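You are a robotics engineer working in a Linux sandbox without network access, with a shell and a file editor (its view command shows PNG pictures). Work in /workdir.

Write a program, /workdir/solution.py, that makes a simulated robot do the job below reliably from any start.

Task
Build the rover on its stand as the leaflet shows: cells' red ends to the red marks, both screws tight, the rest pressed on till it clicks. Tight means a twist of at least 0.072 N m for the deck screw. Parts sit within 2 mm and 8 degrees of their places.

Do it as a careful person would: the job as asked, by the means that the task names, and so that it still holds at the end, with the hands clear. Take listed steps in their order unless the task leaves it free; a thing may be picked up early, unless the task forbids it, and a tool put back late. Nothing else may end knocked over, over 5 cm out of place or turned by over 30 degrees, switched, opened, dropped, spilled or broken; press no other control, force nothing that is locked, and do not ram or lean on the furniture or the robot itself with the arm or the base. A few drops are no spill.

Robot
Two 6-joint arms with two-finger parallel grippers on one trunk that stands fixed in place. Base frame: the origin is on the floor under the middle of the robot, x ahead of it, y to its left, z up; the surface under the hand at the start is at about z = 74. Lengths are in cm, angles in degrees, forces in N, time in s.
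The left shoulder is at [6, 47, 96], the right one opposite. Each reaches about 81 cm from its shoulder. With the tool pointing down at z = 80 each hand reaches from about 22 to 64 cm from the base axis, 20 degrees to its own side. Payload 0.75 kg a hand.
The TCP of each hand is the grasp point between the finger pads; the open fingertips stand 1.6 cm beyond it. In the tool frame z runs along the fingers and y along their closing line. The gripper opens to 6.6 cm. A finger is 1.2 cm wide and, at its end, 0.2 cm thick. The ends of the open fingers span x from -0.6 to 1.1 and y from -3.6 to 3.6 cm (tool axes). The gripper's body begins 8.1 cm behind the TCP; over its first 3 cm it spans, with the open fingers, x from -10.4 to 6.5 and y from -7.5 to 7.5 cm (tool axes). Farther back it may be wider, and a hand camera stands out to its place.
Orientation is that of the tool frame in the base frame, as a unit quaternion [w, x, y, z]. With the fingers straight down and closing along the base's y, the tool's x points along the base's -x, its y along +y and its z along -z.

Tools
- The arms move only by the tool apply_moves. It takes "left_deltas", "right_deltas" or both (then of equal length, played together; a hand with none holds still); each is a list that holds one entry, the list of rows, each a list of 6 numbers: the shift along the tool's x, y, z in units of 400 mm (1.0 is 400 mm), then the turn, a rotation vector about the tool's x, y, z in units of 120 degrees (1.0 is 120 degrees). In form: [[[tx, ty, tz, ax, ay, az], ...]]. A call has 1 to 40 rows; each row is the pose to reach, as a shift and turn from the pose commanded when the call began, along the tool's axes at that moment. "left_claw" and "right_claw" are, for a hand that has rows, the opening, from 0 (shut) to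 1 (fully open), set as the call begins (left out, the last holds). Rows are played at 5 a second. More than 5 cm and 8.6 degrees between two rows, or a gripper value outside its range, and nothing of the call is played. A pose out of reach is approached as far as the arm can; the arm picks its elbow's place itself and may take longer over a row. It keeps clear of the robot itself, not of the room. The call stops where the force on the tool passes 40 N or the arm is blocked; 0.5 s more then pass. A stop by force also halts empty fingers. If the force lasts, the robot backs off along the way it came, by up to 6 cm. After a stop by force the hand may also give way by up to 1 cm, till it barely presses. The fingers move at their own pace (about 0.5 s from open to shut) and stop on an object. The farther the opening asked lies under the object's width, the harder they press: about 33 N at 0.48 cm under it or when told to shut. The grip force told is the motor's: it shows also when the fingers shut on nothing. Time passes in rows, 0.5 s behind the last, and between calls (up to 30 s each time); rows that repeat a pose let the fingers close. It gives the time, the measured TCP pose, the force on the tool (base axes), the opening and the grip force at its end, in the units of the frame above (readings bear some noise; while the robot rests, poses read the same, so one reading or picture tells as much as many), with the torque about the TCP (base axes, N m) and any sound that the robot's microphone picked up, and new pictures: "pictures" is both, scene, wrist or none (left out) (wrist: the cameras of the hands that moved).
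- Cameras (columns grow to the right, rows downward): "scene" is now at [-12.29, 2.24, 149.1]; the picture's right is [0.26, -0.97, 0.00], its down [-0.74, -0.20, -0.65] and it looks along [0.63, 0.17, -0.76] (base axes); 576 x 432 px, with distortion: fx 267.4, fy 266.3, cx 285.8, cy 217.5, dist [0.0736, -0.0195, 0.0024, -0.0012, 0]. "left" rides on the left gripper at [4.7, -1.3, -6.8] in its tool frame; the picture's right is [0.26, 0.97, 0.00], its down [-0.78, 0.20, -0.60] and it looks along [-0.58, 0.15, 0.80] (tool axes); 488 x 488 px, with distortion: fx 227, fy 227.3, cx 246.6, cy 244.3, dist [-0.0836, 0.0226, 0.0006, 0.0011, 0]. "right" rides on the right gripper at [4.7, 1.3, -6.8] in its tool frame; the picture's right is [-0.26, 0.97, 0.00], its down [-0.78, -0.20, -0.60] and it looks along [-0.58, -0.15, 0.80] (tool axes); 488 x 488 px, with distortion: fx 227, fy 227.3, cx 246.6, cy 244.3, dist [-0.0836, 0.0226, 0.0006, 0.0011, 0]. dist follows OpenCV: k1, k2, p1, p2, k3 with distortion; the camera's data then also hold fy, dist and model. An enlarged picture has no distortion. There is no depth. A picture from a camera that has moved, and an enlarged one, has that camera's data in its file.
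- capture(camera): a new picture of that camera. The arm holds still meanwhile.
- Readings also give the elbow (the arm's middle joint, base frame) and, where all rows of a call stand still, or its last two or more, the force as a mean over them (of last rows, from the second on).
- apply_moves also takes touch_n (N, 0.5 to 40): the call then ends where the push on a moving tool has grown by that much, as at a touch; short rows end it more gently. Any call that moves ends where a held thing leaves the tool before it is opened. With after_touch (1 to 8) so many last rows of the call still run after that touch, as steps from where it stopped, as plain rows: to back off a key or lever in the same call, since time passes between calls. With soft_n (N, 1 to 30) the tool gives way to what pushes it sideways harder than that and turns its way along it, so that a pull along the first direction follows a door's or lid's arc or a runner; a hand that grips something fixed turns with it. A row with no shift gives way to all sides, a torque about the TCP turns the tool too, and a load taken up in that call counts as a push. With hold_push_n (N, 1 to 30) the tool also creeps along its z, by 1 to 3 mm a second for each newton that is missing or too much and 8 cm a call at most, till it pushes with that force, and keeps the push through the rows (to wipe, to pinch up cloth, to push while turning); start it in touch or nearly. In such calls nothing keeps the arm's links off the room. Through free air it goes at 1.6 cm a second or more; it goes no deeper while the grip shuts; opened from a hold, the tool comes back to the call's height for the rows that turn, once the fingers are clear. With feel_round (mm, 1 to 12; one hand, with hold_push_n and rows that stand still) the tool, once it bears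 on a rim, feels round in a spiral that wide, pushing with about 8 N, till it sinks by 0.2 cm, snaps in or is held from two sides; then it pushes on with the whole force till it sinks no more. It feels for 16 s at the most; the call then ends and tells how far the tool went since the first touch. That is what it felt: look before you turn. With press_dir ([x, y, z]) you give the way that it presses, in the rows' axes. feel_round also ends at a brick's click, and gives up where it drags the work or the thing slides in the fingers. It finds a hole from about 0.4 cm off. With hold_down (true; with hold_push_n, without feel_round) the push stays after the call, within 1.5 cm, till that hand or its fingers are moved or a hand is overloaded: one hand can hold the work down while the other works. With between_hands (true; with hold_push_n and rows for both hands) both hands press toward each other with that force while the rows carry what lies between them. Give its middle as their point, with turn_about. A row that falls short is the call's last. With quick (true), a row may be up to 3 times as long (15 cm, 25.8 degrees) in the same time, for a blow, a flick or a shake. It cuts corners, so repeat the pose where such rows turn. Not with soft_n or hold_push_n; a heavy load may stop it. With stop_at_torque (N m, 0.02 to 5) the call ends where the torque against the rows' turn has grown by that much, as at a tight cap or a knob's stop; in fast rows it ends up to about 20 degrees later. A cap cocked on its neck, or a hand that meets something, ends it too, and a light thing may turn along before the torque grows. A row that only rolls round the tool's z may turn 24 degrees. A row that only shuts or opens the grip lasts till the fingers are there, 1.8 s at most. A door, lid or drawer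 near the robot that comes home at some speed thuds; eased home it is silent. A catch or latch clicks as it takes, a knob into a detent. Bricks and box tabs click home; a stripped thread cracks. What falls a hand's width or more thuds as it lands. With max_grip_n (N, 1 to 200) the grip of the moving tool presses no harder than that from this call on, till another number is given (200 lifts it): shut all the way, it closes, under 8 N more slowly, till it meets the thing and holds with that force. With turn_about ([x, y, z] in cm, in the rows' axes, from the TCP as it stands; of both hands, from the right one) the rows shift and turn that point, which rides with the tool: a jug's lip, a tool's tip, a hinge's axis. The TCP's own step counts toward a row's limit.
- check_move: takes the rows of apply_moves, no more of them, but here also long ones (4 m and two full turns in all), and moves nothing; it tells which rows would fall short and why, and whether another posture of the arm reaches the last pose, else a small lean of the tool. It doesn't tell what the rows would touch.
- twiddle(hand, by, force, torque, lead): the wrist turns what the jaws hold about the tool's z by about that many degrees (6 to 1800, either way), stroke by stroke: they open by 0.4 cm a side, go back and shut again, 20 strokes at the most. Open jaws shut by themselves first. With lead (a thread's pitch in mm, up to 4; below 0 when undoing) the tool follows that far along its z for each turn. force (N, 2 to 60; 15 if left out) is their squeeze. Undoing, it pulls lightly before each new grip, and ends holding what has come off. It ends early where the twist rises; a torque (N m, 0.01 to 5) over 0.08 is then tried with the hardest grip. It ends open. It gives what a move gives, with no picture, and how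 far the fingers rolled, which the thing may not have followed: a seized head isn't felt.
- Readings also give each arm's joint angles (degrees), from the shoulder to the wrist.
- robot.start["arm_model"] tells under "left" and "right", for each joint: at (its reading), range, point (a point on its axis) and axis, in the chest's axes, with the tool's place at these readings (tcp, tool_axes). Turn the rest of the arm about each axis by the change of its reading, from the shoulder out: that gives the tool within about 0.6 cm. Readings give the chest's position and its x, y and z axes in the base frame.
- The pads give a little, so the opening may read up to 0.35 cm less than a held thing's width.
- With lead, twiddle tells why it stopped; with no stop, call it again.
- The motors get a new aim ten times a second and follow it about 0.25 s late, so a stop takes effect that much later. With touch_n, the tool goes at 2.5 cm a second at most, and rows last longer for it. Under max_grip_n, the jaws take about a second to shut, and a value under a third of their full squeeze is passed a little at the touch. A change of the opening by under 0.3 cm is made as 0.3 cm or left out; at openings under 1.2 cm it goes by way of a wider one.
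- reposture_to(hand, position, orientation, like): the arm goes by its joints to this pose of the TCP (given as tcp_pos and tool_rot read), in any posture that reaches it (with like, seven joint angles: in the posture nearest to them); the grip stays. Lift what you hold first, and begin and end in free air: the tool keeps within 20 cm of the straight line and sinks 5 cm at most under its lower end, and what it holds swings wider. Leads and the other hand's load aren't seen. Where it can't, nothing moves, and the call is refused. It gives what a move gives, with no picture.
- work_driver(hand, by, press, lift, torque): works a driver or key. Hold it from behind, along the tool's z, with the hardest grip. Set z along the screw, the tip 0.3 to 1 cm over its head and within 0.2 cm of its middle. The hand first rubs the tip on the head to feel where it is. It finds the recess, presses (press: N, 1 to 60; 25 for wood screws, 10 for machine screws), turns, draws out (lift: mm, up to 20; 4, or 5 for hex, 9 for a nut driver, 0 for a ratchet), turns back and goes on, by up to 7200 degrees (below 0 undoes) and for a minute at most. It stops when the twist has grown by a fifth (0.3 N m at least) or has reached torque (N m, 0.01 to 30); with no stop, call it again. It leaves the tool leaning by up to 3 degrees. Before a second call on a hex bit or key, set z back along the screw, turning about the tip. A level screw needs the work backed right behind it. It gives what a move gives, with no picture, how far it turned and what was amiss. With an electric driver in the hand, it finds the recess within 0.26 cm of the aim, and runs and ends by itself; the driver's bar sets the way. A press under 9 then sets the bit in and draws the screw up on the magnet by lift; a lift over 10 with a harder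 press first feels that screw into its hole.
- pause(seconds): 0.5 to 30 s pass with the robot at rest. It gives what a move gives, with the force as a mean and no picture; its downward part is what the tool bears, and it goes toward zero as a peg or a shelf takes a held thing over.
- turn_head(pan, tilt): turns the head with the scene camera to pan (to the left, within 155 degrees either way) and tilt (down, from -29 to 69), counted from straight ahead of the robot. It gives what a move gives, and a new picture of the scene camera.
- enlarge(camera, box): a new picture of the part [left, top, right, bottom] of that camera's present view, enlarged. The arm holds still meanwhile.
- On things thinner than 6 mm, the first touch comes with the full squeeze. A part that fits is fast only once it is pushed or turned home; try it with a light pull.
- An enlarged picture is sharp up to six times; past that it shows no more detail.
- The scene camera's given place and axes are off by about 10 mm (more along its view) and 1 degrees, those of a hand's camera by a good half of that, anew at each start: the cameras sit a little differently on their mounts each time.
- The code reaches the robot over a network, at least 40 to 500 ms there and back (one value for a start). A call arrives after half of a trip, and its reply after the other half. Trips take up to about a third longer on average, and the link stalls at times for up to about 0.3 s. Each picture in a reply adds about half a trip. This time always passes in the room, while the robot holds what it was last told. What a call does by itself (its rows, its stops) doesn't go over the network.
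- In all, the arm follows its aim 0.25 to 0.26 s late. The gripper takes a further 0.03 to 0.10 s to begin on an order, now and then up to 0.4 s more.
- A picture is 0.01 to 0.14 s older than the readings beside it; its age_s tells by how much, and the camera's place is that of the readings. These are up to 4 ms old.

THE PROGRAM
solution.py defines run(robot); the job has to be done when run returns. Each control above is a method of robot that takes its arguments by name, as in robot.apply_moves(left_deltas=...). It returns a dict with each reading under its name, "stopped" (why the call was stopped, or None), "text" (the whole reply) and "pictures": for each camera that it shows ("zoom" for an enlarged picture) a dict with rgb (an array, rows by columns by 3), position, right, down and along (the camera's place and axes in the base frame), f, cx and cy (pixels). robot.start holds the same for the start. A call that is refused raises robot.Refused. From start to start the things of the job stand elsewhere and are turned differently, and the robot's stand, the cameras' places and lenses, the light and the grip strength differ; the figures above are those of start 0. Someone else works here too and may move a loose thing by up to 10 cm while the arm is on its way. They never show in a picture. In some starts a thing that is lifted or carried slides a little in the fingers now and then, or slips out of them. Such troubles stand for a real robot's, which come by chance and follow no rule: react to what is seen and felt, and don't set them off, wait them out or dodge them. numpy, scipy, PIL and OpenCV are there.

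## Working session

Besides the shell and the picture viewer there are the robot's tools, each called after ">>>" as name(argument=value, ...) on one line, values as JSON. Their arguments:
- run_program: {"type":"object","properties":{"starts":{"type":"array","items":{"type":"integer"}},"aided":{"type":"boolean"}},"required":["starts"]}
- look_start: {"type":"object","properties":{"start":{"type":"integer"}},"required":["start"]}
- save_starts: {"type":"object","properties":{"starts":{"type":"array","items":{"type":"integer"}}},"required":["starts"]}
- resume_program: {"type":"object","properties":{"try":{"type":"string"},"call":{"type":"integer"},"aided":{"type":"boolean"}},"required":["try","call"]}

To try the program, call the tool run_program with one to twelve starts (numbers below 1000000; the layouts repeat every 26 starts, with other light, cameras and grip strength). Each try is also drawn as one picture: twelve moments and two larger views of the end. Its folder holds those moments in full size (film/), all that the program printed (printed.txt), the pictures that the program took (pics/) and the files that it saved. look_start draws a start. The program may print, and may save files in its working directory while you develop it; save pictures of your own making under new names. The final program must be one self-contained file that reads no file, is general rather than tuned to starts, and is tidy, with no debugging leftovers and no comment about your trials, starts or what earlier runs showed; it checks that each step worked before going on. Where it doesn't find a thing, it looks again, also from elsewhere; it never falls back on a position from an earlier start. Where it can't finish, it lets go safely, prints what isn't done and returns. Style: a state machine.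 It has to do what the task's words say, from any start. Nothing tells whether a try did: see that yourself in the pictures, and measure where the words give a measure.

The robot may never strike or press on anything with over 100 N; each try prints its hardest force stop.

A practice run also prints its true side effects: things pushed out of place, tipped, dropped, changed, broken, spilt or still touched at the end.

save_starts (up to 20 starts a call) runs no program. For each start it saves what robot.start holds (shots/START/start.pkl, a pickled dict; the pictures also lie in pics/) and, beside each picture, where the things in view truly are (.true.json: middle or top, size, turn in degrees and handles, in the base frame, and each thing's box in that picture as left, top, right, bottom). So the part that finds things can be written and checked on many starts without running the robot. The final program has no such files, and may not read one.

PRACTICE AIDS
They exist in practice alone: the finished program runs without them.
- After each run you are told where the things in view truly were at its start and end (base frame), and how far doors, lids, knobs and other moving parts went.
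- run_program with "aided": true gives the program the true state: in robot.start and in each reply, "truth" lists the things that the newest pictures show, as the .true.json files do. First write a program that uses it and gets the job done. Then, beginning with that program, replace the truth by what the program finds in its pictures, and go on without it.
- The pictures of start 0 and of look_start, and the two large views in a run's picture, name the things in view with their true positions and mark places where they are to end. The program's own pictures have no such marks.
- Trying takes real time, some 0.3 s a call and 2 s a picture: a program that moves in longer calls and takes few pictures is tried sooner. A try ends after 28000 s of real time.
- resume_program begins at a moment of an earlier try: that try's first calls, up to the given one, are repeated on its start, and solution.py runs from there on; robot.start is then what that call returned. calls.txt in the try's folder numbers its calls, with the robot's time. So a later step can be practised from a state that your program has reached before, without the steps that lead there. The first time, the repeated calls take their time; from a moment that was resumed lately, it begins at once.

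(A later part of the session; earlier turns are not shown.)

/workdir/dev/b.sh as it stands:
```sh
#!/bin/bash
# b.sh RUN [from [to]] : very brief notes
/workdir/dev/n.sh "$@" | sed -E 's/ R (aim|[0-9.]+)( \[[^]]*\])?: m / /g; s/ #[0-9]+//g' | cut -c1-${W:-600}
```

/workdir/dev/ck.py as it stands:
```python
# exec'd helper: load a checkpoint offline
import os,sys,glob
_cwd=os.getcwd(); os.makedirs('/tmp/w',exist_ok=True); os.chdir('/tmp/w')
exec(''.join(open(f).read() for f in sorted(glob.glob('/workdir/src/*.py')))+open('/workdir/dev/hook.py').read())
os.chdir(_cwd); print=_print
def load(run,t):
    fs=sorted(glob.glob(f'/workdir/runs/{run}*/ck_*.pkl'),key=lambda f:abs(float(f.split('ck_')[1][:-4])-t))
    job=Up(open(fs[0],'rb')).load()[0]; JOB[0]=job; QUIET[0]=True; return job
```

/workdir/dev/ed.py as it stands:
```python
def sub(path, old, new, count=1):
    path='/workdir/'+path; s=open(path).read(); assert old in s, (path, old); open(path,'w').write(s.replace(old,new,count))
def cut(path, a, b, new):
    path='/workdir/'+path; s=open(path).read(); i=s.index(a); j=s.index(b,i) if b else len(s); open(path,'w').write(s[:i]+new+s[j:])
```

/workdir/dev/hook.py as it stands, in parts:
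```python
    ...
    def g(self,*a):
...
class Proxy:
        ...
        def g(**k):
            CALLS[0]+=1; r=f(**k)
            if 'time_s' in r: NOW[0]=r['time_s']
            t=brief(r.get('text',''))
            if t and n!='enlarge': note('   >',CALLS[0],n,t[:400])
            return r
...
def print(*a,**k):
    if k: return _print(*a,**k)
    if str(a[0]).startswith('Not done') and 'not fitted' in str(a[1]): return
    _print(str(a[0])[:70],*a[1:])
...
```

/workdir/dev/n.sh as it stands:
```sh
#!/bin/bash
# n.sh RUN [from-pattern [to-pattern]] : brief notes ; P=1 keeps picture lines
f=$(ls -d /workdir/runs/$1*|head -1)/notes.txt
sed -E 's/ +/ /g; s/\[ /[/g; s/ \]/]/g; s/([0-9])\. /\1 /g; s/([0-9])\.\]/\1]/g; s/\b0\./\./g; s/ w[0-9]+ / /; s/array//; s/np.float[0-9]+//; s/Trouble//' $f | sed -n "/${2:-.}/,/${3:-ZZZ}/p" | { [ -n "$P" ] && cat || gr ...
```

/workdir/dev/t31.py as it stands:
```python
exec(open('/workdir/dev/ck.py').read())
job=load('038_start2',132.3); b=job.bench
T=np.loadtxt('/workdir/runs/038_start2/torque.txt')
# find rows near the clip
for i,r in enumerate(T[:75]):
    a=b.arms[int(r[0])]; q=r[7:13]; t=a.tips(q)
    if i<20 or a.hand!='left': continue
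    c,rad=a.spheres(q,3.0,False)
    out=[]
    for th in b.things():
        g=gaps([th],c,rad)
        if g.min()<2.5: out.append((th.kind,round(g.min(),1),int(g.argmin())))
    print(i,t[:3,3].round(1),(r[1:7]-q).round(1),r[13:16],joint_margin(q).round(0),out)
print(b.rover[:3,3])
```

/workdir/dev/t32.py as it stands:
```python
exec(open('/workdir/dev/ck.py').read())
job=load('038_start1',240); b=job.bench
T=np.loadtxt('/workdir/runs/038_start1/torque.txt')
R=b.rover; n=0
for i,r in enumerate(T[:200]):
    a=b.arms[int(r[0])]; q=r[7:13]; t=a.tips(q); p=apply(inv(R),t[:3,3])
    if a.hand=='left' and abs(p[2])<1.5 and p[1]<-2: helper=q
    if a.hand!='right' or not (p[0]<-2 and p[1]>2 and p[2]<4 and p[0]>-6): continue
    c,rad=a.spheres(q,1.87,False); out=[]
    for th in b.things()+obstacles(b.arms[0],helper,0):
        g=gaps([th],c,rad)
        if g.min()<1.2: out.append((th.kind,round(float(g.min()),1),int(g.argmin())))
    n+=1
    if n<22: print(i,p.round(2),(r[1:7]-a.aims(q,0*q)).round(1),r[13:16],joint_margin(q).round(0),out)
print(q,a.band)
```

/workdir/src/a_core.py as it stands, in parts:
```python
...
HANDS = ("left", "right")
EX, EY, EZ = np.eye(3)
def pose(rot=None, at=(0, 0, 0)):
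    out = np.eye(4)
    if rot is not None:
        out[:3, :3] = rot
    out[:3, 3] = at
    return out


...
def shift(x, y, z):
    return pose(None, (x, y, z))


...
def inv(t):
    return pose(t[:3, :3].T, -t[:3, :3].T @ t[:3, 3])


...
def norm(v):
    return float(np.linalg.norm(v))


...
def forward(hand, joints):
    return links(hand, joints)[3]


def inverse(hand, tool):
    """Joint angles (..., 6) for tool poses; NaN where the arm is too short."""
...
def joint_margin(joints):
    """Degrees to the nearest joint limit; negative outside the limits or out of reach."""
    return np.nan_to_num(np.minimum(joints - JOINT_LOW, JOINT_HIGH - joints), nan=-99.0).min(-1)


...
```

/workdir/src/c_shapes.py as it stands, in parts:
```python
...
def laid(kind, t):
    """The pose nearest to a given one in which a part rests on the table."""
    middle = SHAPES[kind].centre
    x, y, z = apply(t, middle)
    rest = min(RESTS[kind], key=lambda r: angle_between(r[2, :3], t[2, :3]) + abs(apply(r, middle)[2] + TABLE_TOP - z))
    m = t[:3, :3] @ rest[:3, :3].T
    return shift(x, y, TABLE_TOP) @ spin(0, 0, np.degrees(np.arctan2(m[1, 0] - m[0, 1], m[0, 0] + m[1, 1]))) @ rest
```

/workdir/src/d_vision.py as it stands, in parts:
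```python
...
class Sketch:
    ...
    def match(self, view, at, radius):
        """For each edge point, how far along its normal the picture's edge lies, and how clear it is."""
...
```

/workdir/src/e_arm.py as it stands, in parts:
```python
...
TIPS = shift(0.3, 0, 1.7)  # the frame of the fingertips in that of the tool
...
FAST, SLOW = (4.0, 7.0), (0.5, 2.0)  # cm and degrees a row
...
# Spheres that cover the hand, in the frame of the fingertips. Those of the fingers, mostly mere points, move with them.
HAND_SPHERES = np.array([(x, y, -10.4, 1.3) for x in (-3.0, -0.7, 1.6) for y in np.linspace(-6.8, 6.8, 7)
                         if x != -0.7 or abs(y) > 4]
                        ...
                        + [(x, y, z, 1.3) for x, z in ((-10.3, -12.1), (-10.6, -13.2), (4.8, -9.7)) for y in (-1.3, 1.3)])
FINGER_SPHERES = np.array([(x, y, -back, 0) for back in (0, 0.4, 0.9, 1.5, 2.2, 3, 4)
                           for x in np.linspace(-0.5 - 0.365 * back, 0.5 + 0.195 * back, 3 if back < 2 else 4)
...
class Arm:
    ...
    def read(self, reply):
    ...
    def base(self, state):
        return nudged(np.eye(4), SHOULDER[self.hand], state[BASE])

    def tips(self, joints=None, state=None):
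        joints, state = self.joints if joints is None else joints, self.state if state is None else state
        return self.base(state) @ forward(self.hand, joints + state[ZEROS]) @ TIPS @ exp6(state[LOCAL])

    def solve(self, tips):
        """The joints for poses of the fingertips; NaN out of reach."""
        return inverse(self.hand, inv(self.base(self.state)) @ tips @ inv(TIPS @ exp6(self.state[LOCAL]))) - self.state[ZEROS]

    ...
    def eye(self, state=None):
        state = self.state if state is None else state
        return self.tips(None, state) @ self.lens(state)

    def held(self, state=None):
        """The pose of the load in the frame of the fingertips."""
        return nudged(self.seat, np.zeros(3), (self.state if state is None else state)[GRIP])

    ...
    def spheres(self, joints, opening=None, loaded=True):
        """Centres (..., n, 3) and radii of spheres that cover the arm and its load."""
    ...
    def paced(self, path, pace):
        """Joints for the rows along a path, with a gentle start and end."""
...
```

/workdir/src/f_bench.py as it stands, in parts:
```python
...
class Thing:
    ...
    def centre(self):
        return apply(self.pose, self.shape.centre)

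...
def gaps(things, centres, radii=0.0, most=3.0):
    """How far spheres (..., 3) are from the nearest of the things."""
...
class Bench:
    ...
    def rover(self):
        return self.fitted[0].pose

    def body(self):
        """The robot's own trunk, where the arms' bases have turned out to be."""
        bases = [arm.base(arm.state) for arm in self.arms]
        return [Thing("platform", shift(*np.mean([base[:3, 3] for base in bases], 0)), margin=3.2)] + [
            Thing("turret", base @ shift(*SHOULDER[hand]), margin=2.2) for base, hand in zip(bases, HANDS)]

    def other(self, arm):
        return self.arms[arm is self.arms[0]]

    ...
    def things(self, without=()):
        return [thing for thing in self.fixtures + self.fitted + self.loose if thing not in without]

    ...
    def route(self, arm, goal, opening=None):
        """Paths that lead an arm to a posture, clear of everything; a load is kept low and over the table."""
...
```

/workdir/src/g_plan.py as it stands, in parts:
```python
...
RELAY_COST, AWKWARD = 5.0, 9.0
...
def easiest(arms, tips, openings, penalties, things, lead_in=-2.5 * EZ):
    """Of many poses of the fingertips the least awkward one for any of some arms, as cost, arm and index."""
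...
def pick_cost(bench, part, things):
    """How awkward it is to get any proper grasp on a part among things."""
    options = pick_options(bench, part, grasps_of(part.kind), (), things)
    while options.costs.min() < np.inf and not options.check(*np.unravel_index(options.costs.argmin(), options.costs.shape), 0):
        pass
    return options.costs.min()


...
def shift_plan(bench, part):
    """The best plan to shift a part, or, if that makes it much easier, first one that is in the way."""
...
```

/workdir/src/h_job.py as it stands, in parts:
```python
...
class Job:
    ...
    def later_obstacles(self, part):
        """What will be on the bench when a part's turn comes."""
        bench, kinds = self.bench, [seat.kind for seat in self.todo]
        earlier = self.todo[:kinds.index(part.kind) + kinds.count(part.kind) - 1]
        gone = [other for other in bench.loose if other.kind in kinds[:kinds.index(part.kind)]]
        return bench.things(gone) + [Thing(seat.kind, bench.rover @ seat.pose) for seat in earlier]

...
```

View /workdir/v/a.png

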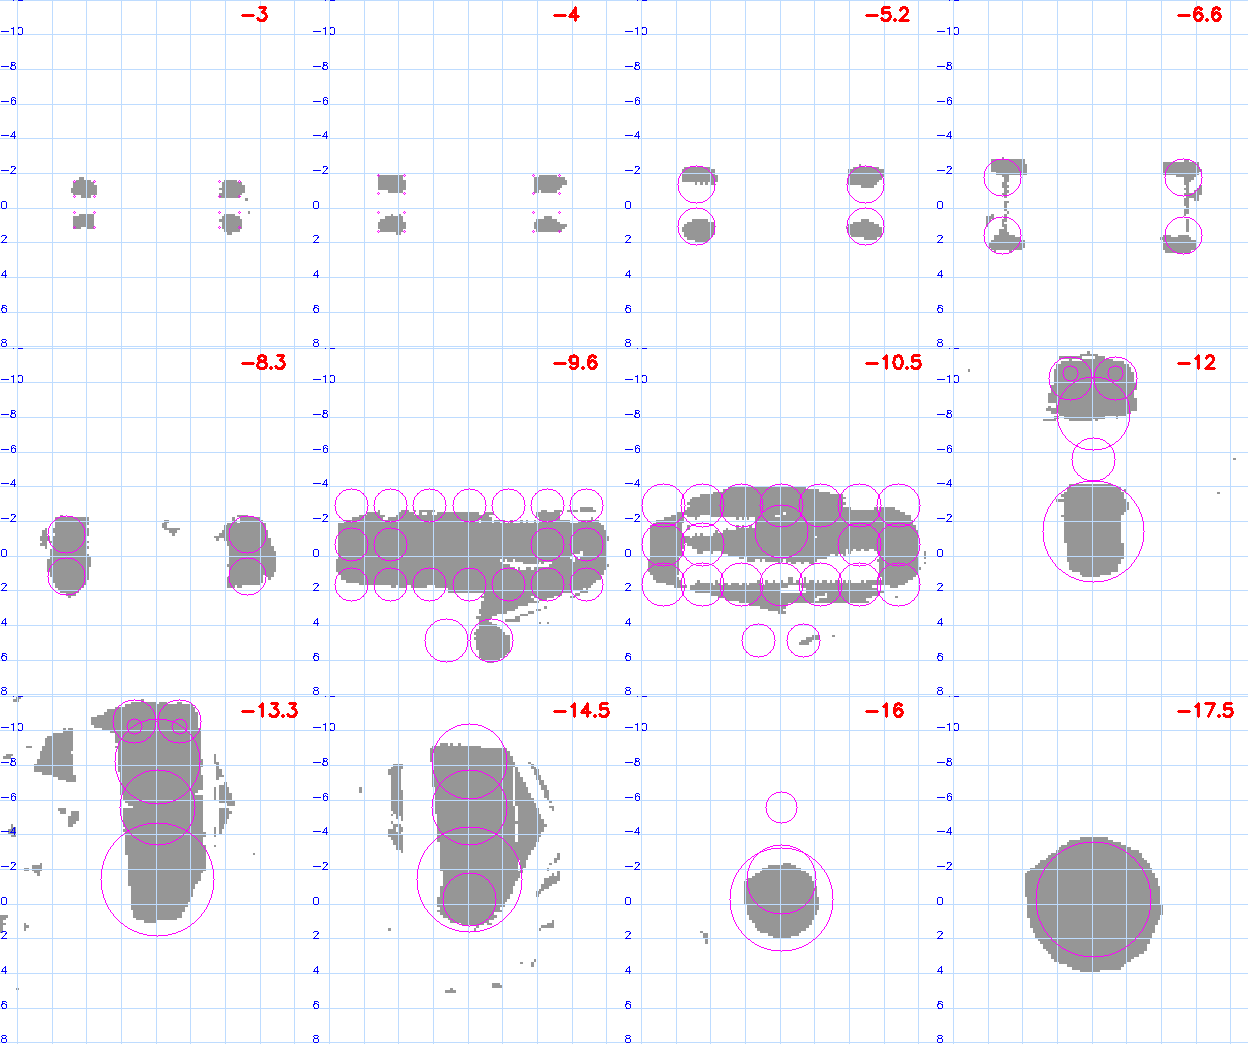

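```bash
cd /workdir && python3 - <<'E'
exec(open('/workdir/dev/ed.py').read())
cut('src/e_arm.py','HAND_SPHERES = ','FINGER_SPHERES = ','''HAND_SPHERES = np.array([(x, y, -10.2, 1.35) for y in np.linspace(-6.8, 6.8, 7)
                         for x in (-2.9 + 0.03 * y * y, 1.5 - 0.013 * y * y)]
                        + [(-1.5, 0, -13.4, 3.3), (-5.6, 0, -13.9, 2.4), (-8.3, 0, -13.3, 2.6), (0, 0, -18, 3.6)]
                        + [(x, y, z, 1.3) for x, z in ((-10.4, -12.1), (-10.6, -13.2), (4.8, -9.7)) for y in (-1.3, 1.3)])
''')
E
sed -n '/^HAND_SPHERES/,/^FINGER_SPH/p' src/e_arm.py | tail -2; sed -i 's/a.spheres(q,3.0,False)/a.spheres(q,1.6,False)/; s/out.append((th.kind,round(g.min(),1),int(g.argmin())))/out.append((th.kind,round(float(g.min()),1),apply(inv(t),c[g.argmin()]).round(1).tolist()))/; s/g.min()<2.5/g.min()<0.6/' dev/t31.py; python3 dev/t31.py | sed -n '3,6p;13,15p;24,25p' | cut -c1-250;  python3 dev/t32.py | sed -n '4,9p'
```

```text
                        + [(x, y, z, 1.3) for x, z in ((-10.4, -12.1), (-10.6, -13.2), (4.8, -9.7)) for y in (-1.3, 1.3)])
FINGER_SPHERES = np.array([(x, y, -back, 0) for back in (0, 0.4, 0.9, 1.5, 2.2, 3, 4)
37 [58.5  0.5 76. ] [-0.1 -0.3 -1.3 -0.3  0.5  0.4] [-12.9  10.8   2.8] 4.0 [('chassis', -0.3, [-1.8, -2.7, -6.6]), ('clip', 0.5, [-0.5, -0.8, 0.0])]
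38 [58.9  0.3 74.8] [ 0.1 -0.3 -1.1 -0.4  0.3  0.5] [-15.1  13.5   3.1] 1.0 [('stand', 0.4, [-1.4, -2.4, -5.2]), ('chassis', -0.1, [-1.3, -2.7, -8.3]), ('clip', -0.1, [0.5, 0.9, -0.0])]
39 [59.   0.1 75.1] [ 0.1 -0.3 -0.6 -0.3  0.3  0.5] [ 4.6 -3.8  2.9] 1.0 [('chassis', -0.2, [-2.7, -2.3, -10.2]), ('clip', 0.0, [-0.0, 0.8, 0.0])]
40 [58.8  0.3 74.5] [ 0.  -0.7  0.2 -0.1 -0.   0.4] [ 5.7 -6.   8.7] 0.0 [('stand', 0.2, [-1.4, -2.4, -5.2]), ('chassis', -0.3, [-1.4, 2.4, -5.2]), ('clip', -0.1, [0.5, 0.8, 0.0])]
47 [58.3  1.2 76.1] [-0.   0.1 -1.7 -0.2  0.5  0.3] [-8.5  8.6  3.6] 6.0 [('chassis', -0.3, [1.5, 2.7, -6.6])]
48 [59.3  0.6 76. ] [ 0.2  0.5 -0.5  0.   0.1  0.4] [-12.8  12.8  10.9] 3.0 [('chassis', 0.3, [1.5, 2.7, -6.6]), ('clip', 0.5, [0.5, -0.8, -0.0])]
49 [59.4  0.6 76. ] [ 0.4  1.   0.2  0.2  0.5 -0.3] [ 7.2 -4.7 14.1] 3.0 [('chassis', 0.3, [1.5, 2.7, -6.6]), ('clip', 0.5, [0.5, -0.8, 0.0])]
58 [58.5  0.5 75.8] [-0.1 -0.1 -1.2 -0.2  0.   0.1] [-7.3  6.4  3.6] 4.0 [('chassis', -0.4, [1.5, 2.7, -6.6]), ('clip', 0.4, [0.5, 0.8, -0.0])]
59 [58.9  0.1 74.4] [-0.1 -0.4 -0.9  0.1  0.  -0.1] [-10.3   9.2   4.1] 0.0 [('stand', 0.2, [1.0, 2.4, -5.2]), ('chassis', -0.6, [1.0, -2.4, -5.2]), ('clip', -0.1, [-0.5, -0.8, 0.0])]
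90 [-3.42  4.37  2.1 ] [ 0.4 -1.3 -1.   0.4  0.2 -0.4] [-1.3 -2.8 -5.2] 12.0 [('chassis', 1.1, 25), ('arm', -0.4, 0)]
91 [-3.47  4.46  2.39] [ 0.4 -1.2 -0.7  0.4 -0.  -0.3] [ 0.8 -1.5 -3.9] 13.0 [('arm', -0.4, 0)]
92 [-3.49  4.47  2.3 ] [ 0.5  1.3 -0.2  0.4  0.1 -0.6] [2.8 0.4 2.4] 13.0 [('arm', -0.3, 0)]
93 [-3.68  4.37  1.87] [ 0.4  1.4 -0.5 -0.2 -0.3 -0.3] [ -8.9 -12.8   3.7] 12.0 [('chassis', 0.9, 25), ('arm', -0.4, 0)]
94 [-3.7   4.41  1.95] [ 0.2 -0.1 -0.1  0.1 -0.2 -0.1] [-6.1 -9.6 -1.8] 12.0 [('chassis', 0.9, 25), ('arm', -0.4, 0)]
95 [-3.72  4.42  2.11] [ 0.3 -1.6 -0.5  0.2  0.1 -0.2] [ 2.6 -0.7 -8.4] 12.0 [('chassis', 1.1, 25), ('arm', -0.3, 0)]
```

```bash
cd /workdir && cat > dev/t37.py <<'E'
exec(open('/workdir/dev/ck.py').read())
import time
def desc(p):
    if p.cost==np.inf: return 'inf'
    t=p.part.pose@p.pick; a=p.arm; q=a.solve(t); c,r=a.spheres(q,p.opening,False); g=gaps(b.things(),c,r)
    return f'{p.part.kind} {a.hand} cost {p.cost:.1f} dir {t[:3,2].round(2)} open {p.opening:.1f} margin {joint_margin(q):.0f} room {g[r==0].min():.2f} {g[r>0].min():.2f}'
for run in sys.argv[1:]:
    job=load(run,0); b=job.bench; b.fixtures[:3]=b.body()
    for part in b.loose:
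        t0=time.time(); c=pick_cost(b,part,job.later_obstacles(part))
        if c>AWKWARD: print(run,part.kind,part.centre.round(),f'{c:.1f}','->',desc(shift_plan(b,part)),f'{time.time()-t0:.0f}s')
E
python3 dev/t37.py 038_start0 038_start1 038_start2 038_start3; ls -d runs/03[0-4]* runs/02[5-9]* | tr '\n' ' '
```

```text
038_start1 red dome [61. -4. 75.] inf -> screw right cost 4.6 dir [ 0.1   0.4  -0.91] open 2.2 margin 6 room 0.47 0.93 6s
038_start2 clip [60.  1. 75.] inf -> wheel right cost 1.1 dir [ 0.26  0.1  -0.96] open 5.2 margin 12 room 1.17 1.94 4s
runs/025_start0 runs/026_start0 runs/027_start0 runs/028_start0 runs/029_start0 runs/030_start0 runs/031_start0 runs/032_start0 runs/033_start0 runs/034_start0 runs/034_start1 runs/034_start2 runs/034_start3 
```

```bash
cd /workdir && cat > dev/t38.py <<'E'
exec(open('/workdir/dev/t37.py').read().split('for run in')[0])
for run in sys.argv[1:]:
    job=load(run,0); b=job.bench; b.fixtures[:3]=b.body()
    for part in list(b.loose):
        for k in range(4):
            t0=time.time(); c=pick_cost(b,part,job.later_obstacles(part))
            if c<=AWKWARD: break
            p=shift_plan(b,part); print(run,part.kind,part.centre.round(),f'{c:.1f}','->',desc(p),p.part.centre.round(),f'{time.time()-t0:.0f}s')
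            if p.cost+2>=c: break
            p.part.pose=laid(p.part.kind,p.goal); p.part.shifts+=1
E
python3 dev/t38.py 038_start1 038_start2; for r in $(ls -d runs/0[12]*_start{4,5,6,7,8,9,10,11,12} 2>/dev/null); do ls $r/ck_* >/dev/null 2>&1 && echo -n "$r "; done
```

```text
038_start1 red dome [61. -4. 75.] inf -> screw right cost 4.6 dir [ 0.1   0.4  -0.91] open 2.2 margin 6 room 0.47 0.93 [ 58. -11.  74.] 6s
038_start1 red dome [61. -4. 75.] inf -> red dome right cost 14.6 dir [ 0.51  0.25 -0.82] open 4.0 margin 2 room 0.68 0.23 [61. -4. 75.] 11s
038_start2 clip [60.  1. 75.] inf -> wheel right cost 1.1 dir [ 0.26  0.1  -0.96] open 5.2 margin 12 room 1.17 1.94 [52. -6. 77.] 4s
038_start2 clip [60.  1. 75.] inf -> wheel left cost 0.9 dir [ 0.19 -0.01 -0.98] open 4.0 margin 16 room 0.52 1.98 [58. 19. 77.] 7s
038_start2 clip [60.  1. 75.] inf -> clip right cost 14.4 dir [ 0.27  0.71 -0.65] open 4.0 margin 0 room 0.23 0.93 [60.  1. 75.] 7s
runs/018_start4 runs/018_start7 runs/019_start4 
```

```bash
cd /workdir && cat > dev/t39.py <<'E'
exec(open('/workdir/dev/t37.py').read().split('for run in')[0])
for run,kind in (('038_start1','red dome'),('038_start2','clip')):
    job=load(run,0); b=job.bench; b.fixtures[:3]=b.body()
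    part=max((p for p in b.loose if p.kind==kind),key=lambda p:p.centre[0]); print(run,b.rover[:3,3],part.centre,[t.pose[:3,3].round() for t in b.fixtures if t.kind=='leaflet'],[a.base(a.state)[:3,3] for a in b.arms])
    r=np.random.default_rng(0); n=200000
    ang=r.uniform((0,110,-180),(360,180,180),(n,3)); T=np.tile(np.eye(4),(n,1,1)); T[:,:3,:3]=Rotation.from_euler('ZYZ',ang,degrees=True).as_matrix()
    for name,things in (('all',b.things([part])),('fixed',b.fixtures+b.fitted)):
      for label,dz,op in (('top',0.6,0),('side',0.0,0),('pinch1.6',0.0,1.6),('pinch2.6',0.0,2.6)):
        T[:,:3,3]=part.centre+dz*EZ
        for arm in b.arms:
            ok=joint_margin(arm.solve(T))>0; TT=T[ok][:6000]
            c,a,i=easiest([arm],TT,op,0,things)
            if a:
                t=TT[i]; q=a.solve(t); cc,rr=a.spheres(q,op,False); g=gaps(things,cc,rr)
                print(' ',name,label,a.hand,f'{c:.1f}',t[:3,2].round(2),t[2,1].round(2),f'margin {joint_margin(q):.0f} room {g[rr==0].min():.2f} {g[rr>0].min():.2f}')
E
python3 dev/t39.py
```

```text
038_start1 [47.21 -6.38 76.8 ] [60.89 -4.49 74.65] [array([68., -6., 74.])] [array([-0.96, -0.05,  0.24]), array([-1.16, -0.57, -0.02])]Traceback (most recent call last):
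  File "/workdir/dev/t39.py", line 12, in <module>
    c,a,i=easiest([arm],TT,op,0,things)
          ~~~~~~~^^^^^^^^^^^^^^^^^^^^^^
  File "<string>", line 1773, in easiest
IndexError: index 0 is out of bounds for axis 0 with size 0
```

```bash
cd /workdir && sed -i 's/            c,a,i=easiest/            if not len(TT): continue\n            c,a,i=easiest/' dev/t39.py && python3 dev/t39.py | cut -c1-170
```

```text
038_start1 [47.21 -6.38 76.8 ] [60.89 -4.49 74.65] [array([68., -6., 74.])] [array([-0.96, -0.05,  0.24]), array([-1.16, -0.57, -0.02])]
  all top right 4.5 [ 0.32  0.52 -0.79] -0.57 margin 4 room 1.62 0.90
  all side right 5.8 [ 0.32  0.52 -0.79] -0.57 margin 3 room 1.62 0.69
  all pinch1.6 right 6.9 [ 0.29  0.49 -0.82] -0.51 margin 0 room 1.73 0.81
  all pinch2.6 right 9.4 [ 0.43  0.28 -0.86] -0.18 margin 0 room 1.66 0.30
  fixed top right 4.0 [ 0.26  0.54 -0.8 ] -0.57 margin 0 room 1.95 1.37
  fixed side right 5.8 [ 0.25  0.61 -0.75] -0.65 margin 1 room 1.70 0.98
  fixed pinch1.6 right 6.9 [ 0.29  0.49 -0.82] -0.51 margin 0 room 1.88 0.81
  fixed pinch2.6 right 9.4 [ 0.43  0.28 -0.86] -0.18 margin 0 room 1.66 0.30
038_start2 [47.12  4.1  76.8 ] [59.95  0.8  74.6 ] [array([69.,  4., 74.])] [array([-1.35,  0.22, -0.57]), array([-0.17, -0.94, -0.04])]
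  all top left 8.7 [ 0.34 -0.51 -0.79] 0.54 margin 3 room 1.27 0.25
  all side left 9.7 [ 0.31 -0.52 -0.8 ] -0.33 margin 0 room 1.30 0.25
  all pinch1.6 left 11.6 [ 0.41 -0.4  -0.82] -0.39 margin 0 room 1.39 0.20
  fixed top left 8.7 [ 0.34 -0.51 -0.79] 0.54 margin 3 room 1.27 0.25
  fixed top right 3.5 [ 0.39  0.6  -0.7 ] 0.68 margin 2 room 2.10 1.57
  fixed side left 9.7 [ 0.31 -0.52 -0.8 ] -0.33 margin 0 room 1.30 0.25
  fixed side right 4.9 [ 0.42  0.53 -0.74] 0.63 margin 0 room 1.87 1.23
  fixed pinch1.6 left 11.6 [ 0.41 -0.4  -0.82] -0.39 margin 0 room 1.39 0.20
  fixed pinch1.6 right 8.7 [ 0.43  0.47 -0.77] -0.38 margin 0 room 1.15 0.60
```

```bash
cd /workdir && cat > dev/t40.py <<'E'
exec(open('/workdir/dev/ck.py').read())
for t in (1380,1384):
    job=load('038_start0',t); b=job.bench; a=job.arm; print(a.hand,a.joints,a.tips()[:3,3],inverse(a.hand,a.aim),b.other(a).parked,a.bias)
    c,rad=a.spheres(a.joints); print([(th.kind,round(float(gaps([th],c,rad).min()),1)) for th in b.things() if gaps([th],c,rad).min()<3])
job=load('038_start0',1380); b=job.bench; a=job.arm
goal=a.solve(shift(0,0,7.9)@b.driver.pose@inv(a.held())); P=b.route(a,goal); rows=np.vstack([a.paced(p,FAST) for p in P]); print(rows.round(0)); print(a.tips(rows)[:,:3,3].round(0).T)
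E
python3 dev/t40.py; sed -n 606,610p runs/038_start0/calls.txt; sed -n '/^return_driver t1384/,/^CK/p' runs/038_start0/notes.txt | cut -c1-100
```

```text
right [46.54 49.7  56.71 72.91 41.32 93.71] [42.62 12.34 93.9 ] [46.59 44.17 55.44 73.37 41.47 94.94] True [ 0.04 -1.07 -0.45 -0.19  0.01  0.62]
[('chassis', 0.8), ('motor', 2.1), ('deck', -0.0), ('screw', 0.0)]
right [46.   48.89 57.2  48.9  47.61 86.41] [41.95  8.33 88.88] [45.99 46.52 56.68 49.57 47.31 86.63] True [ 0.    0.13 -0.31  0.    0.    0.  ]
[]
[[  46.   49.   57.   70.   42.   93.]
 [  46.   48.   57.   65.   43.   92.]
 [  46.   47.   57.   59.   45.   91.]
 [  46.   46.   57.   54.   46.   89.]
 [  46.   45.   57.   49.   48.   87.]
 [  46.   44.   56.   44.   50.   84.]
 [  46.   44.   56.   40.   52.   82.]
 [  46.   43.   56.   36.   54.   79.]
 [  47.   42.   56.   32.   55.   76.]
 [  47.   42.   56.   28.   57.   72.]
 [  47.   41.   55.   24.   59.   69.]
 [  48.   40.   56.   21.   61.   65.]
 [  48.   40.   56.   17.   62.   61.]
 [  48.   39.   56.   14.   63.   57.]
 [  49.   38.   57.   11.   65.   52.]
 [  49.   37.   58.    8.   66.   48.]
 [  50.   37.   58.    4.   66.   44.]
 [  51.   36.   60.    1.   67.   39.]
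 [  51.   35.   61.   -2.   67.   35.]
 [  52.   34.   63.   -5.   68.   30.]
 [  52.   33.   64.   -8.   68.   26.]
 [  53.   32.   66.  -11.   67.   21.]
 [  54.   31.   68.  -14.   67.   17.]
 [  54.   30.   71.  -17.   67.   13.]
 [  55.   29.   73.  -21.   66.    9.]
 [  55.   27.   75.  -24.   65.    5.]
 [  56.   26.   78.  -27.   65.    1.]
 [  56.   25.   81.  -30.   64.   -3.]
 [  57.   24.   83.  -34.   63.   -7.]
 [  57.   23.   86.  -37.   62.  -10.]
 [  58.   21.   89.  -41.   61.  -14.]
 [  58.   20.   92.  -44.   59.  -17.]
 [  59.   19.   95.  -48.   58.  -20.]
 [  59.   18.   99.  -52.   57.  -23.]
 [  59.   16.  102.  -56.   56.  -26.]
 [  59.   15.  105.  -60.   55.  -28.]
 [  59.   14.  108.  -64.   54.  -31.]
 [  59.   13.  111.  -68.   53.  -33.]
 [  59.   11.  115.  -73.   51.  -35.]
 [  59.   10.  118.  -78.   51.  -37.]
 [  59.    9.  121.  -83.   50.  -39.]
 [  58.    8.  124.  -88.   49.  -40.]
 [  57.    6.  128.  -94.   48.  -42.]
 [  56.    5.  131. -100.   47.  -43.]
 [  56.    5.  132. -102.   47.  -43.]
 [  56.    5.  132. -103.   47.  -44.]]
[[ 43.  42.  42.  42.  42.  42.  42.  42.  42.  42.  42.  42.  42.  42.  42.  42.  42.  42.  42.  42.  42.  42.  42.  42.  42.  42.  42.  42.  42.  42.  42.  42.  42.  42.  42.  42.  42.  41.  41.
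   41.  41.  41.  41.  41.  41.  41.]
 [ 12.  11.  10.  10.   9.   8.   7.   6.   5.   4.   4.   3.   2.   1.   0.  -1.  -2.  -2.  -3.  -4.  -5.  -6.  -7.  -7.  -8.  -9. -10. -11. -11. -12. -13. -14. -14. -15. -16. -16. -17. -18. -18.
  -19. -20. -20. -21. -22. -22. -22.]
 [ 94.  94.  94.  94.  94.  94.  94.  93.  93.  93.  93.  93.  93.  93.  93.  93.  93.  93.  93.  94.  94.  94.  94.  94.  94.  94.  94.  94.  94.  94.  94.  95.  95.  95.  95.  95.  95.  95.  95.
   95.  95.  96.  96.  96.  96.  96.]]
606 1380.5 s enlarge
607 1381.0 s enlarge
608 1383.4 s apply_moves
609 1384.4 s reposture_to
610 1384.7 s enlarge
return_driver t1384 w853 controller
   #204 driver 0.88 sh0.86 [-0.01  0.01  0.03  0.06  0.14 -0.18] n7 r1.0 0.2s
   #205 bit 0.86 sh0.68 [ 0.   -0.    0.13  0.63  0.4   0.04] n7 r2.5 0.1s
   #206 driver 0.87 sh0.86 [ 0.01  0.   -0.01 -0.01  0.03 -0.39] n7 r1.0 0.1s
   #207 bit 0.05 sh0.84 [-0.14 -0.12 -0.45  0.38 -2.57  1.05] n7 r2.5 0.1s
   #208 bit 0.21 sh0.75 [-1.06  0.18  0.05  0.47  4.83 -0.03] n25 r2.5 0.1s
   #209 holder 0.87 sh0.50 [ 0.76  0.21 -0.54 -0.92 -0.07  1.03] n1 r1.0 0.1s
   #210 driver 0.59 sh0.81 [-0.03 -0.09  0.07 -1.76  0.79  0.17] n7 r1.0 0.1s
   #211 driver 0.86 sh0.86 [ 0.01  0.03 -0.06 -0.28  0.16 -0.18] n25 r1.0 0.2s
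   #212 bit 0.07 sh0.85 [-0.35 -0.2  -0.21 -1.38  1.86  0.04] n7 r2.5 0.1s
   #213 bit 0.18 sh0.80 [-1.51  0.06  0.07  0.34  7.43 -0.2 ] n25 r2.5 0.1s
   #214 holder 0.82 sh0.51 [ 0.05 -0.18  0.09 -0.2  -0.01  0.04] n1 r1.0 0.0s
 R aim [0 0 0]: m [  1  11 674] 0.1 F [-1  1 -5] click #214
 R 5.92: m [  0   5 594] 0.2 F [2 0 1] click #214
 R 5.17: m [  0  12 528] 0.4 F [0 1 1] click #214
 R 0: m [-1  1 -4] 0.2 F [0 0 3] click #214
   #215 driver 0.91 sh0.95 [ 0.73 -0.    0.03  0.55  0.08 -0.16] n1 r1.0 0.1s
CK call 632
```

```bash
cd /workdir && grep -h "> [0-9]* apply_moves.*stopped in" runs/0[23]*/notes.txt | sed -E 's/.*stopped in row/row/; s/\(the readings.*//; s/; the comm.*//' | cut -c1-90 | sort | uniq -c | sort -rn | head -30; cat > dev/t41.py <<'E'
exec(open('/workdir/dev/ck.py').read())
T=np.vstack([np.loadtxt(f) for f in glob.glob('/workdir/runs/03[048]*/torque.txt') if os.path.getsize(f)>1000])
d=T[:,1:7]-T[:,7:13]; e=np.array([norm((forward(HANDS[int(r[0])],r[1:7])-forward(HANDS[int(r[0])],r[7:13]))[:3,3]) for r in T])
ok=np.isfinite(e); T,d,e=T[ok],d[ok],e[ok]
print(len(T),np.sort(e)[-25:],np.sort(d[:,1])[:20],np.quantile(e,[.5,.9,.99]))
for i in np.argsort(-e)[:8]: print(e[i].round(1),d[i],T[i,7:13].round(),T[i,13:16])
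E
python3 dev/t41.py
```

```text
      2 row 3 (left hand): the force on the tool passed its limit at 40 N 
      1 row 8 (right hand): the arm was blocked
      1 row 7 (right hand): the force on the tool passed its limit at 40 N 
      1 row 7 (left hand): the held thing left the tool
      1 row 6 (right hand): the force on the tool passed its limit at 42 N 
      1 row 5 (left hand): the force on the tool passed its limit at 40 N 
      1 row 4 (left hand): the force on the tool passed its limit at 41 N 
      1 row 2 (right hand): the force on the tool passed its limit at 45 N 
      1 row 15 (left hand): the force on the tool passed its limit at 40 N 
3880 [5.21 5.24 5.25 5.27 5.28 5.31 5.32 5.33 5.36 5.42 5.46 5.49 5.49 5.5  5.52 5.53 5.55 5.77 5.78 5.8  5.86 6.41 6.76 6.98 7.71] [-5.54 -5.54 -5.25 -5.23 -4.26 -4.26 -4.25 -4.19 -4.18 -4.17 -4.15 -4.14 -4.13 -4.13 -4.11 -4.07 -4.07 -4.06 -4.05 -4.05] [1.1  3.38 4.96]
7.7 [ 0.05 -5.54 -1.27  0.47  0.16  1.23] [47. 50. 57. 73. 41. 94.] [  7.2   9.  -16.3]
7.0 [ 0.04 -5.23 -1.23  0.05 -0.01  1.16] [59. 39. 79. 96. 29. 71.] [  6.8   8.1 -14.5]
6.8 [-0.11 -5.54 -1.07  1.11  0.51  1.55] [23. 44. 68. 72. 63. 80.] [  7.    4.3 -17. ]
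6.4 [ 0.31  3.86  1.56 -2.76  1.41  0.67] [ 41.  58.  52.  49.  47. 105.] [ 20.1 -16.8  29. ]
5.9 [ 1.68 -4.14 -1.19  0.33  0.08 -0.32] [  52.   58.   51.  -29.   56. -117.] [  9.   -2.4 -15. ]
5.8 [ 0.1  -5.25 -1.08  1.02  0.48  1.26] [ 34.  27. 100.  89.  53.  61.] [  6.7   3.  -21.9]
5.8 [ 2.49 -3.45 -0.34  1.77 -1.58  0.49] [ 42.  58.  49.  12.  47. 123.] [-0.9 17.  -5. ]
5.8 [ 1.69 -4.19 -0.96  0.33 -0.05 -0.6 ] [  52.   57.   53.  -29.   56. -116.] [ 18.7  10.8 -13.3]
```

```bash
cd /workdir && cat > dev/t42.py <<'E'
exec(open('/workdir/dev/ck.py').read())
for f in sorted(glob.glob('/workdir/runs/03[48]_start[03]/torque.txt')):
    T=np.loadtxt(f); z=np.array([(forward(HANDS[int(r[0])],r[7:13])@TIPS)[2,3] for r in T]); za=np.array([(forward(HANDS[int(r[0])],r[1:7])@TIPS)[2,3] for r in T])
    for i in range(3,len(T)-3):
        if T[i,0]==T[i-1,0]==T[i-2,0]!=T[i+1,0] and z[i]>90 and z[i]<100 and T[i-2,15]>5 and za[i]>za[i-1]+1:
            j=i+1+np.argmax(T[i+1:,0]==T[i,0])
            print(f[14:24],i,'z',z[i-2:i+1].round(2),z[j].round(2),'aim',za[i-2:i+1].round(2),'Fz',T[i-2:i+1,15],T[i,16:])
E
python3 dev/t42.py
```

```text
034_start3 469 z [94.11 94.11 96.34] 96.15 aim [ 92.43  96.47 100.06] Fz [15.7 -5.8 -7.8] [-0.18 -0.11 -0.11]
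034_start3 494 z [93.78 93.78 95.54] 96.25 aim [ 91.78  96.6  100.15] Fz [15.3 -3.4 -8.8] [ 0.04 -0.02 -0.11]
038_start0 384 z [93.79 93.79 93.82] 97.69 aim [ 91.45  96.97 100.96] Fz [ 14.5  -4.2 -14.5] [ 0.19 -0.02  0.3 ]
038_start0 407 z [93.9  93.92 94.03] 95.24 aim [ 91.69  97.58 101.89] Fz [ 15.3  -4.7 -16.3] [ 0.22 -0.22 -0.04]
038_start3 501 z [94.04 94.04 94.08] 97.74 aim [92.29 96.29 99.99] Fz [ 15.5  -4.7 -21.9] [ 0.34 -0.14  0.21]
038_start3 529 z [93.68 93.68 93.75] 97.5 aim [ 91.78  96.67 100.61] Fz [ 15.8  -2.4 -17. ] [ 0.15 -0.36 -0.06]
```

```bash
cd /workdir && python3 - <<'E'
import re,glob,collections
S=collections.defaultdict(list); C=collections.defaultdict(list)
for f in sorted(glob.glob('runs/03[0-8]*/notes.txt')):
    kind=None; cur=None
    for l in open(f):
        m=re.match(r'(\w+) t\d+ w\d+ ?(.*)',l)
        if m: kind=m.group(2).strip() if m.group(1)=='insert' else None; cur=None
        m=re.match(r' R (aim \[.*?\]|[\d.]+): m \[(.*?)\]',l)
        if m and kind:
            z=[int(a) for a in m.group(2).split()]; z=z[2] if kind!='wheel' else abs(z[0]); st=m.group(1)
            if st.startswith('aim'): cur=None
            if st=='0': cur=[z]; S[kind].append(cur)
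            if st=='8' and cur: cur.append(z)
            if 'snap' in l and cur and not isinstance(cur[-1],str): cur.append('s'+st)
for k,v in S.items(): print(k,' '.join('/'.join(map(str,c)) for c in v))
E
```

```text
controller -5/-8/s19 -8/-11/s24 -5/-7/s16 -17/-28/s16
shield 8/6/s19 10/5/s14 8/4/s13 7/-5/s8
sonar -17/-19/s14 -9/-8/s14 -13/-17/s13 -3/-15/s8
antenna 23/19 23/13 3/-12/s8 13/3/s8
motor 2 -2 -4 -1 -1 12 -2 -2 3 -3 -2 3 6 -5 -6
clip 44 6/-3/s14 10/9/s14 7/4/s14 16/14/s14 59 14/11/s14 7/5/s14 13/9/s13 8/7/s13 7/6/s13 9/8/s13 59 11/8/s13 12/11/s13 7/-2/s8
cell -35 5 -29 -25 -27 -14 -16 -32 -28 -16
bumper 16/15 33/21 5 10/8/s16 51 37 34/34 38 36 80 52 54 61 64 73 11/7/s16
deck 1 0 1 -1
screw 1 -8 -7 1 13 11 -16
red dome 40 2/-12/s8 37 38 32/32
green dome 38 36 32/30 39 -10/-26/s13
wheel 78 13/8/s16 64 76 77 11/5/s16
```

```bash
cd /workdir && W=1000 dev/b.sh 038_start3 | grep "bumper\|dome\|wheel\|antenna" | cut -c1-900; P=1 dev/n.sh 038_start0 'insert t2180' '!!' | sed -E 's/ n[0-9]+ r[0-9.]+ [0-9.]+s//g' | cut -c1-1500
```

```text
pick t743 bumper left cost 8.4 bumper tilt 10>10 w0.625 at [57 15 75];insert t792 bumper; hold 18 [4.35 -.8 0] 28; [7 8 138] .3; [4 2 57] .1; [1 4 38] .6; [-11 -16 91] .4; [-3 0 41] .4; [-3 -1 36] .5; [3 9 110] .3; [3 3 44] .1; [25 14 80] .8; [-13 -6 119] .3; [16 19 94] .9; [1 -15 149] .2; [35 13 96] .9; [24 24 231] .8; [5 2 55] .5; [6 4 52] .6; [14 12 211] .4; [5 1 58] .4; [10 3 54] .3; [-2 -6 103] .2; [9 6 63] .3; [10 6 61] .6; [-16 -1 123] .5; [2 1 70] .2; [7 4 64] .6; [7 -5 127] .1; [22 6 93] .6; [-6 7 126] .2; [6 12 81] .3; [14 -3 128] .1; [25 1 91] .3; [-12 19 113] .4; [5 8 85] .6; [0 -3 109] .3; [5 -2 74] .4; [9 2 73] .4; [25 -10 125] .1; [34 -6 85] .7; [-10 1 111] .1; [7 27 96] .7; !! ('the bumper does not go into its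 place');CK503;
pick t1162 bumper right cost 7.5 bumper tilt 10>10 w0.625 at [35 1 75];insert t1196 bumper; hold 18 [-4.03 -.74 .38] 50; [-4 1 124] .2; [-10 8 86] .5; [2 -1 125] .1; [3 1 70] .3; [-1 4 11] .2; [-3 5 7] .3; [-2 6 6] .4; [0 8 5] .4; > 541 heard: snap; [2 10 -3] 3.5 snap; check True ((.71), ([-.01, -.55, -.01, 1.74, -.49, -.24]));CK548;
pick t2157 antenna left cost 22.4 direct False antenna tilt 31>31 w1.57 at [64 -0 75];CK923;
pick t2205 antenna right cost 8.1 antenna tilt 41>50 w1.57 at [41 5 75];insert t2244 antenna; hold 19 [-3.97 -3.63 .32] 40; [0 4 110] .1; [-2 -9 79] .5; [-2 0 115] .1; [-7 -4 69] .4; [1 1 129] .1; [3 -16 80] .4; [4 -10 106] .2; [-6 -2 69] .5; [-9 -1 117] .3; [-8 -1 51] .3; [-8 1 13] .2; > 984 heard: snap; [-10 1 3] .3 snap; check True ((.89), ([-.07, .02, -.23, .48, -2.28, -4.89]));CK991;
pick t2364 red dome right cost 8.2 direct False red dome tilt 12>12 w1.3 at [49 -39 75];CK1010;
pick t2417 red dome right cost 3.0 red dome tilt 21>70 w1.3 at [33 -0 75];insert t2447 red dome; [-5 -1 107] .1; [-5 -3 36] .3; [-10 4 37] .4; [4 -3 99] .2; [9 -1 36] .1; [-2 13 38] .5; [6 8 108] .1; [0 9 33] .3; [-7 15 32] .4; [-8 18 32] .4; [-8 19 31] .4; [-5 21 22] .5; [-1 19 -16] .7; [0 19 -16] .8; [-3 -4 -70] 1.0; [-3 -4 -70] 1.1; [-4 -2 -71] .8; [-4 -2 -71] 1.1; [-2 -1 -71] 1.0; check False ((.79), ([.15, .06, -.01, 1.56, -2.67, -.65]));
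poke t2557 red dome; > 1088 heard: snap; P 8 [9 3 -1] snap;CK1090;
pick t2577 green dome right cost 12.4 direct False green dome tilt 33>18 w2.0 at [54 -16 75];CK1106;
pick t2620 green dome left cost 4.4 green dome tilt 31>60 w1.3 at [33 -9 75];insert t2652 green dome; [-3 5 96] .4; [4 3 39] .1; [6 9 39] .4; [3 -6 100] .2; [3 -4 42] .2; [5 -7 -10] .1; [7 -7 -26] .1; > 1140 heard: snap; [9 -7 -34] .4 snap; check True ((.8), ([-.06, -0 , -.19, .17, 1.99, -.23]));CK1144;
pick t2703 wheel right cost .4 wheel tilt 15>10 w5.2 at [61 -19 77];insert t2737 wheel; hold 10 [-3.97 -3.63 .32] 40; [141 -8 12] .3; [87 0 -9] .3; [78 20 -12] .7; [137 6 12] .1; [91 5 -7] .2; [140 1 -3] .2; [99 4 -9] .4; [145 -5 -8] .1; [98 6 -19] .4; [137 9 -1] .2; [101 2 -13] .5; [139 -7 1] .4; [99 -3 -15] .5; [145 6 -20] .1; [98 17 -13] .3; [135 18 18] .2; [99 15 -14] .2; [139 15 -2] .2; [104 24 -17] .5; [139 -11 -2] .3; [96 -13 -9] .3; [126 1 18] .4; [83 -7 14] .1; [13 4 27] .1; [8 8 22] .3; [1 10 32] .4; [-7 11 41] .5; > 1252 heard: snap, pop; [-68 13 147] 1.4 snap, pop; check True ((.66), ([.07, .07, -.16, 4.23, 7.47, -.27]));CK1259;
pick t2953 wheel left cost .1 wheel tilt 20>25 w5.2 at [53 2 77];insert t2993 wheel; hold 10 [3.97 -3.64 .32] 40; [-147 -8 -17] .2; [-89 -16 -22] .4; [-64 18 -15] .8; [-134 8 15] .3; [-88 17 -1] .5; [-76 47 2] .9; [-140 -2 -1] .1; [-89 13 -3] .2; [-77 44 6] .6; [-148 4 -8] .1; [-88 -7 -23] .5; [-11 5 -29] .2; [-5 5 -7] .2; [8 9 10] .5; > 1325 heard: snap; [24 9 36] .8 snap; check True ((.68), ([.09, .02, .16, .79, -2.69, -.26]));CK1332;finish t3124 ;
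insert t2180 green dome; #333 built .81 sh0.32 [.12 .05 -.02 -.1 -.14 .14]; #334 built .73 sh0.17 [-.02 -.03 -.04 -.19 .06 -.28]; R aim [0 0 0]: m [6 4 105] .2 #334; R .25: m [3 5 41] .3 #334; R 0: m [9 12 38] .8 #334; #335 built .74 sh0.19 [.01 .01 -.04 -.15 .11 -.05]; #336 green dome .89 sh0.71 [-.04 -.12 -.17 .05 -.42 .05]; R aim [-2 -2 0]: m [1 -2 97] .2 #336; R .25: m [4 8 43] .5 #336; R 0: m [5 11 36] .7 #336; #337 built .73 sh0.18 [-.03 -.05 -.02 -.14 .04 -.04]; #338 green dome .88 sh0.72 [-.04 -.07 -.1 -.04 -.11 .47]; R aim [-6 0 0]: m [-4 -5 106] .2 #338; R .25: m [-3 -1 33] .2 #338; R 0: m [1 7 32] .4 #338; R 8: m [3 9 30] .4 #338; R 13: m [1 11 27] .5 #338; R 16: m [-4 12 9] .5 #338; R 16: m [-50 11 -85] 2.0 #338; R 20: m [-47 11 -86] 1.7 #338; R 20: m [-57 10 -89] 2.2 #338; R 24: m [-57 10 -89] 1.8 #338; R 24: m [-60 12 -92] 2.6 #338; R 27: m [-61 11 -94] 2.2 #338; R 27: m [-59 13 -94] 2.8 #338; #339 built .74 sh0.26 [.02 -.12 -.07 -.15 .1 -.17]; #340 green dome .31 sh1.00 [-.06 .18 -.03 -4.82 4.11 .35]; check False ((.31), ([-.09, -.13, -.03, -4.01, -4.9 , .35])); !! ('the green dome is not in its place');
```

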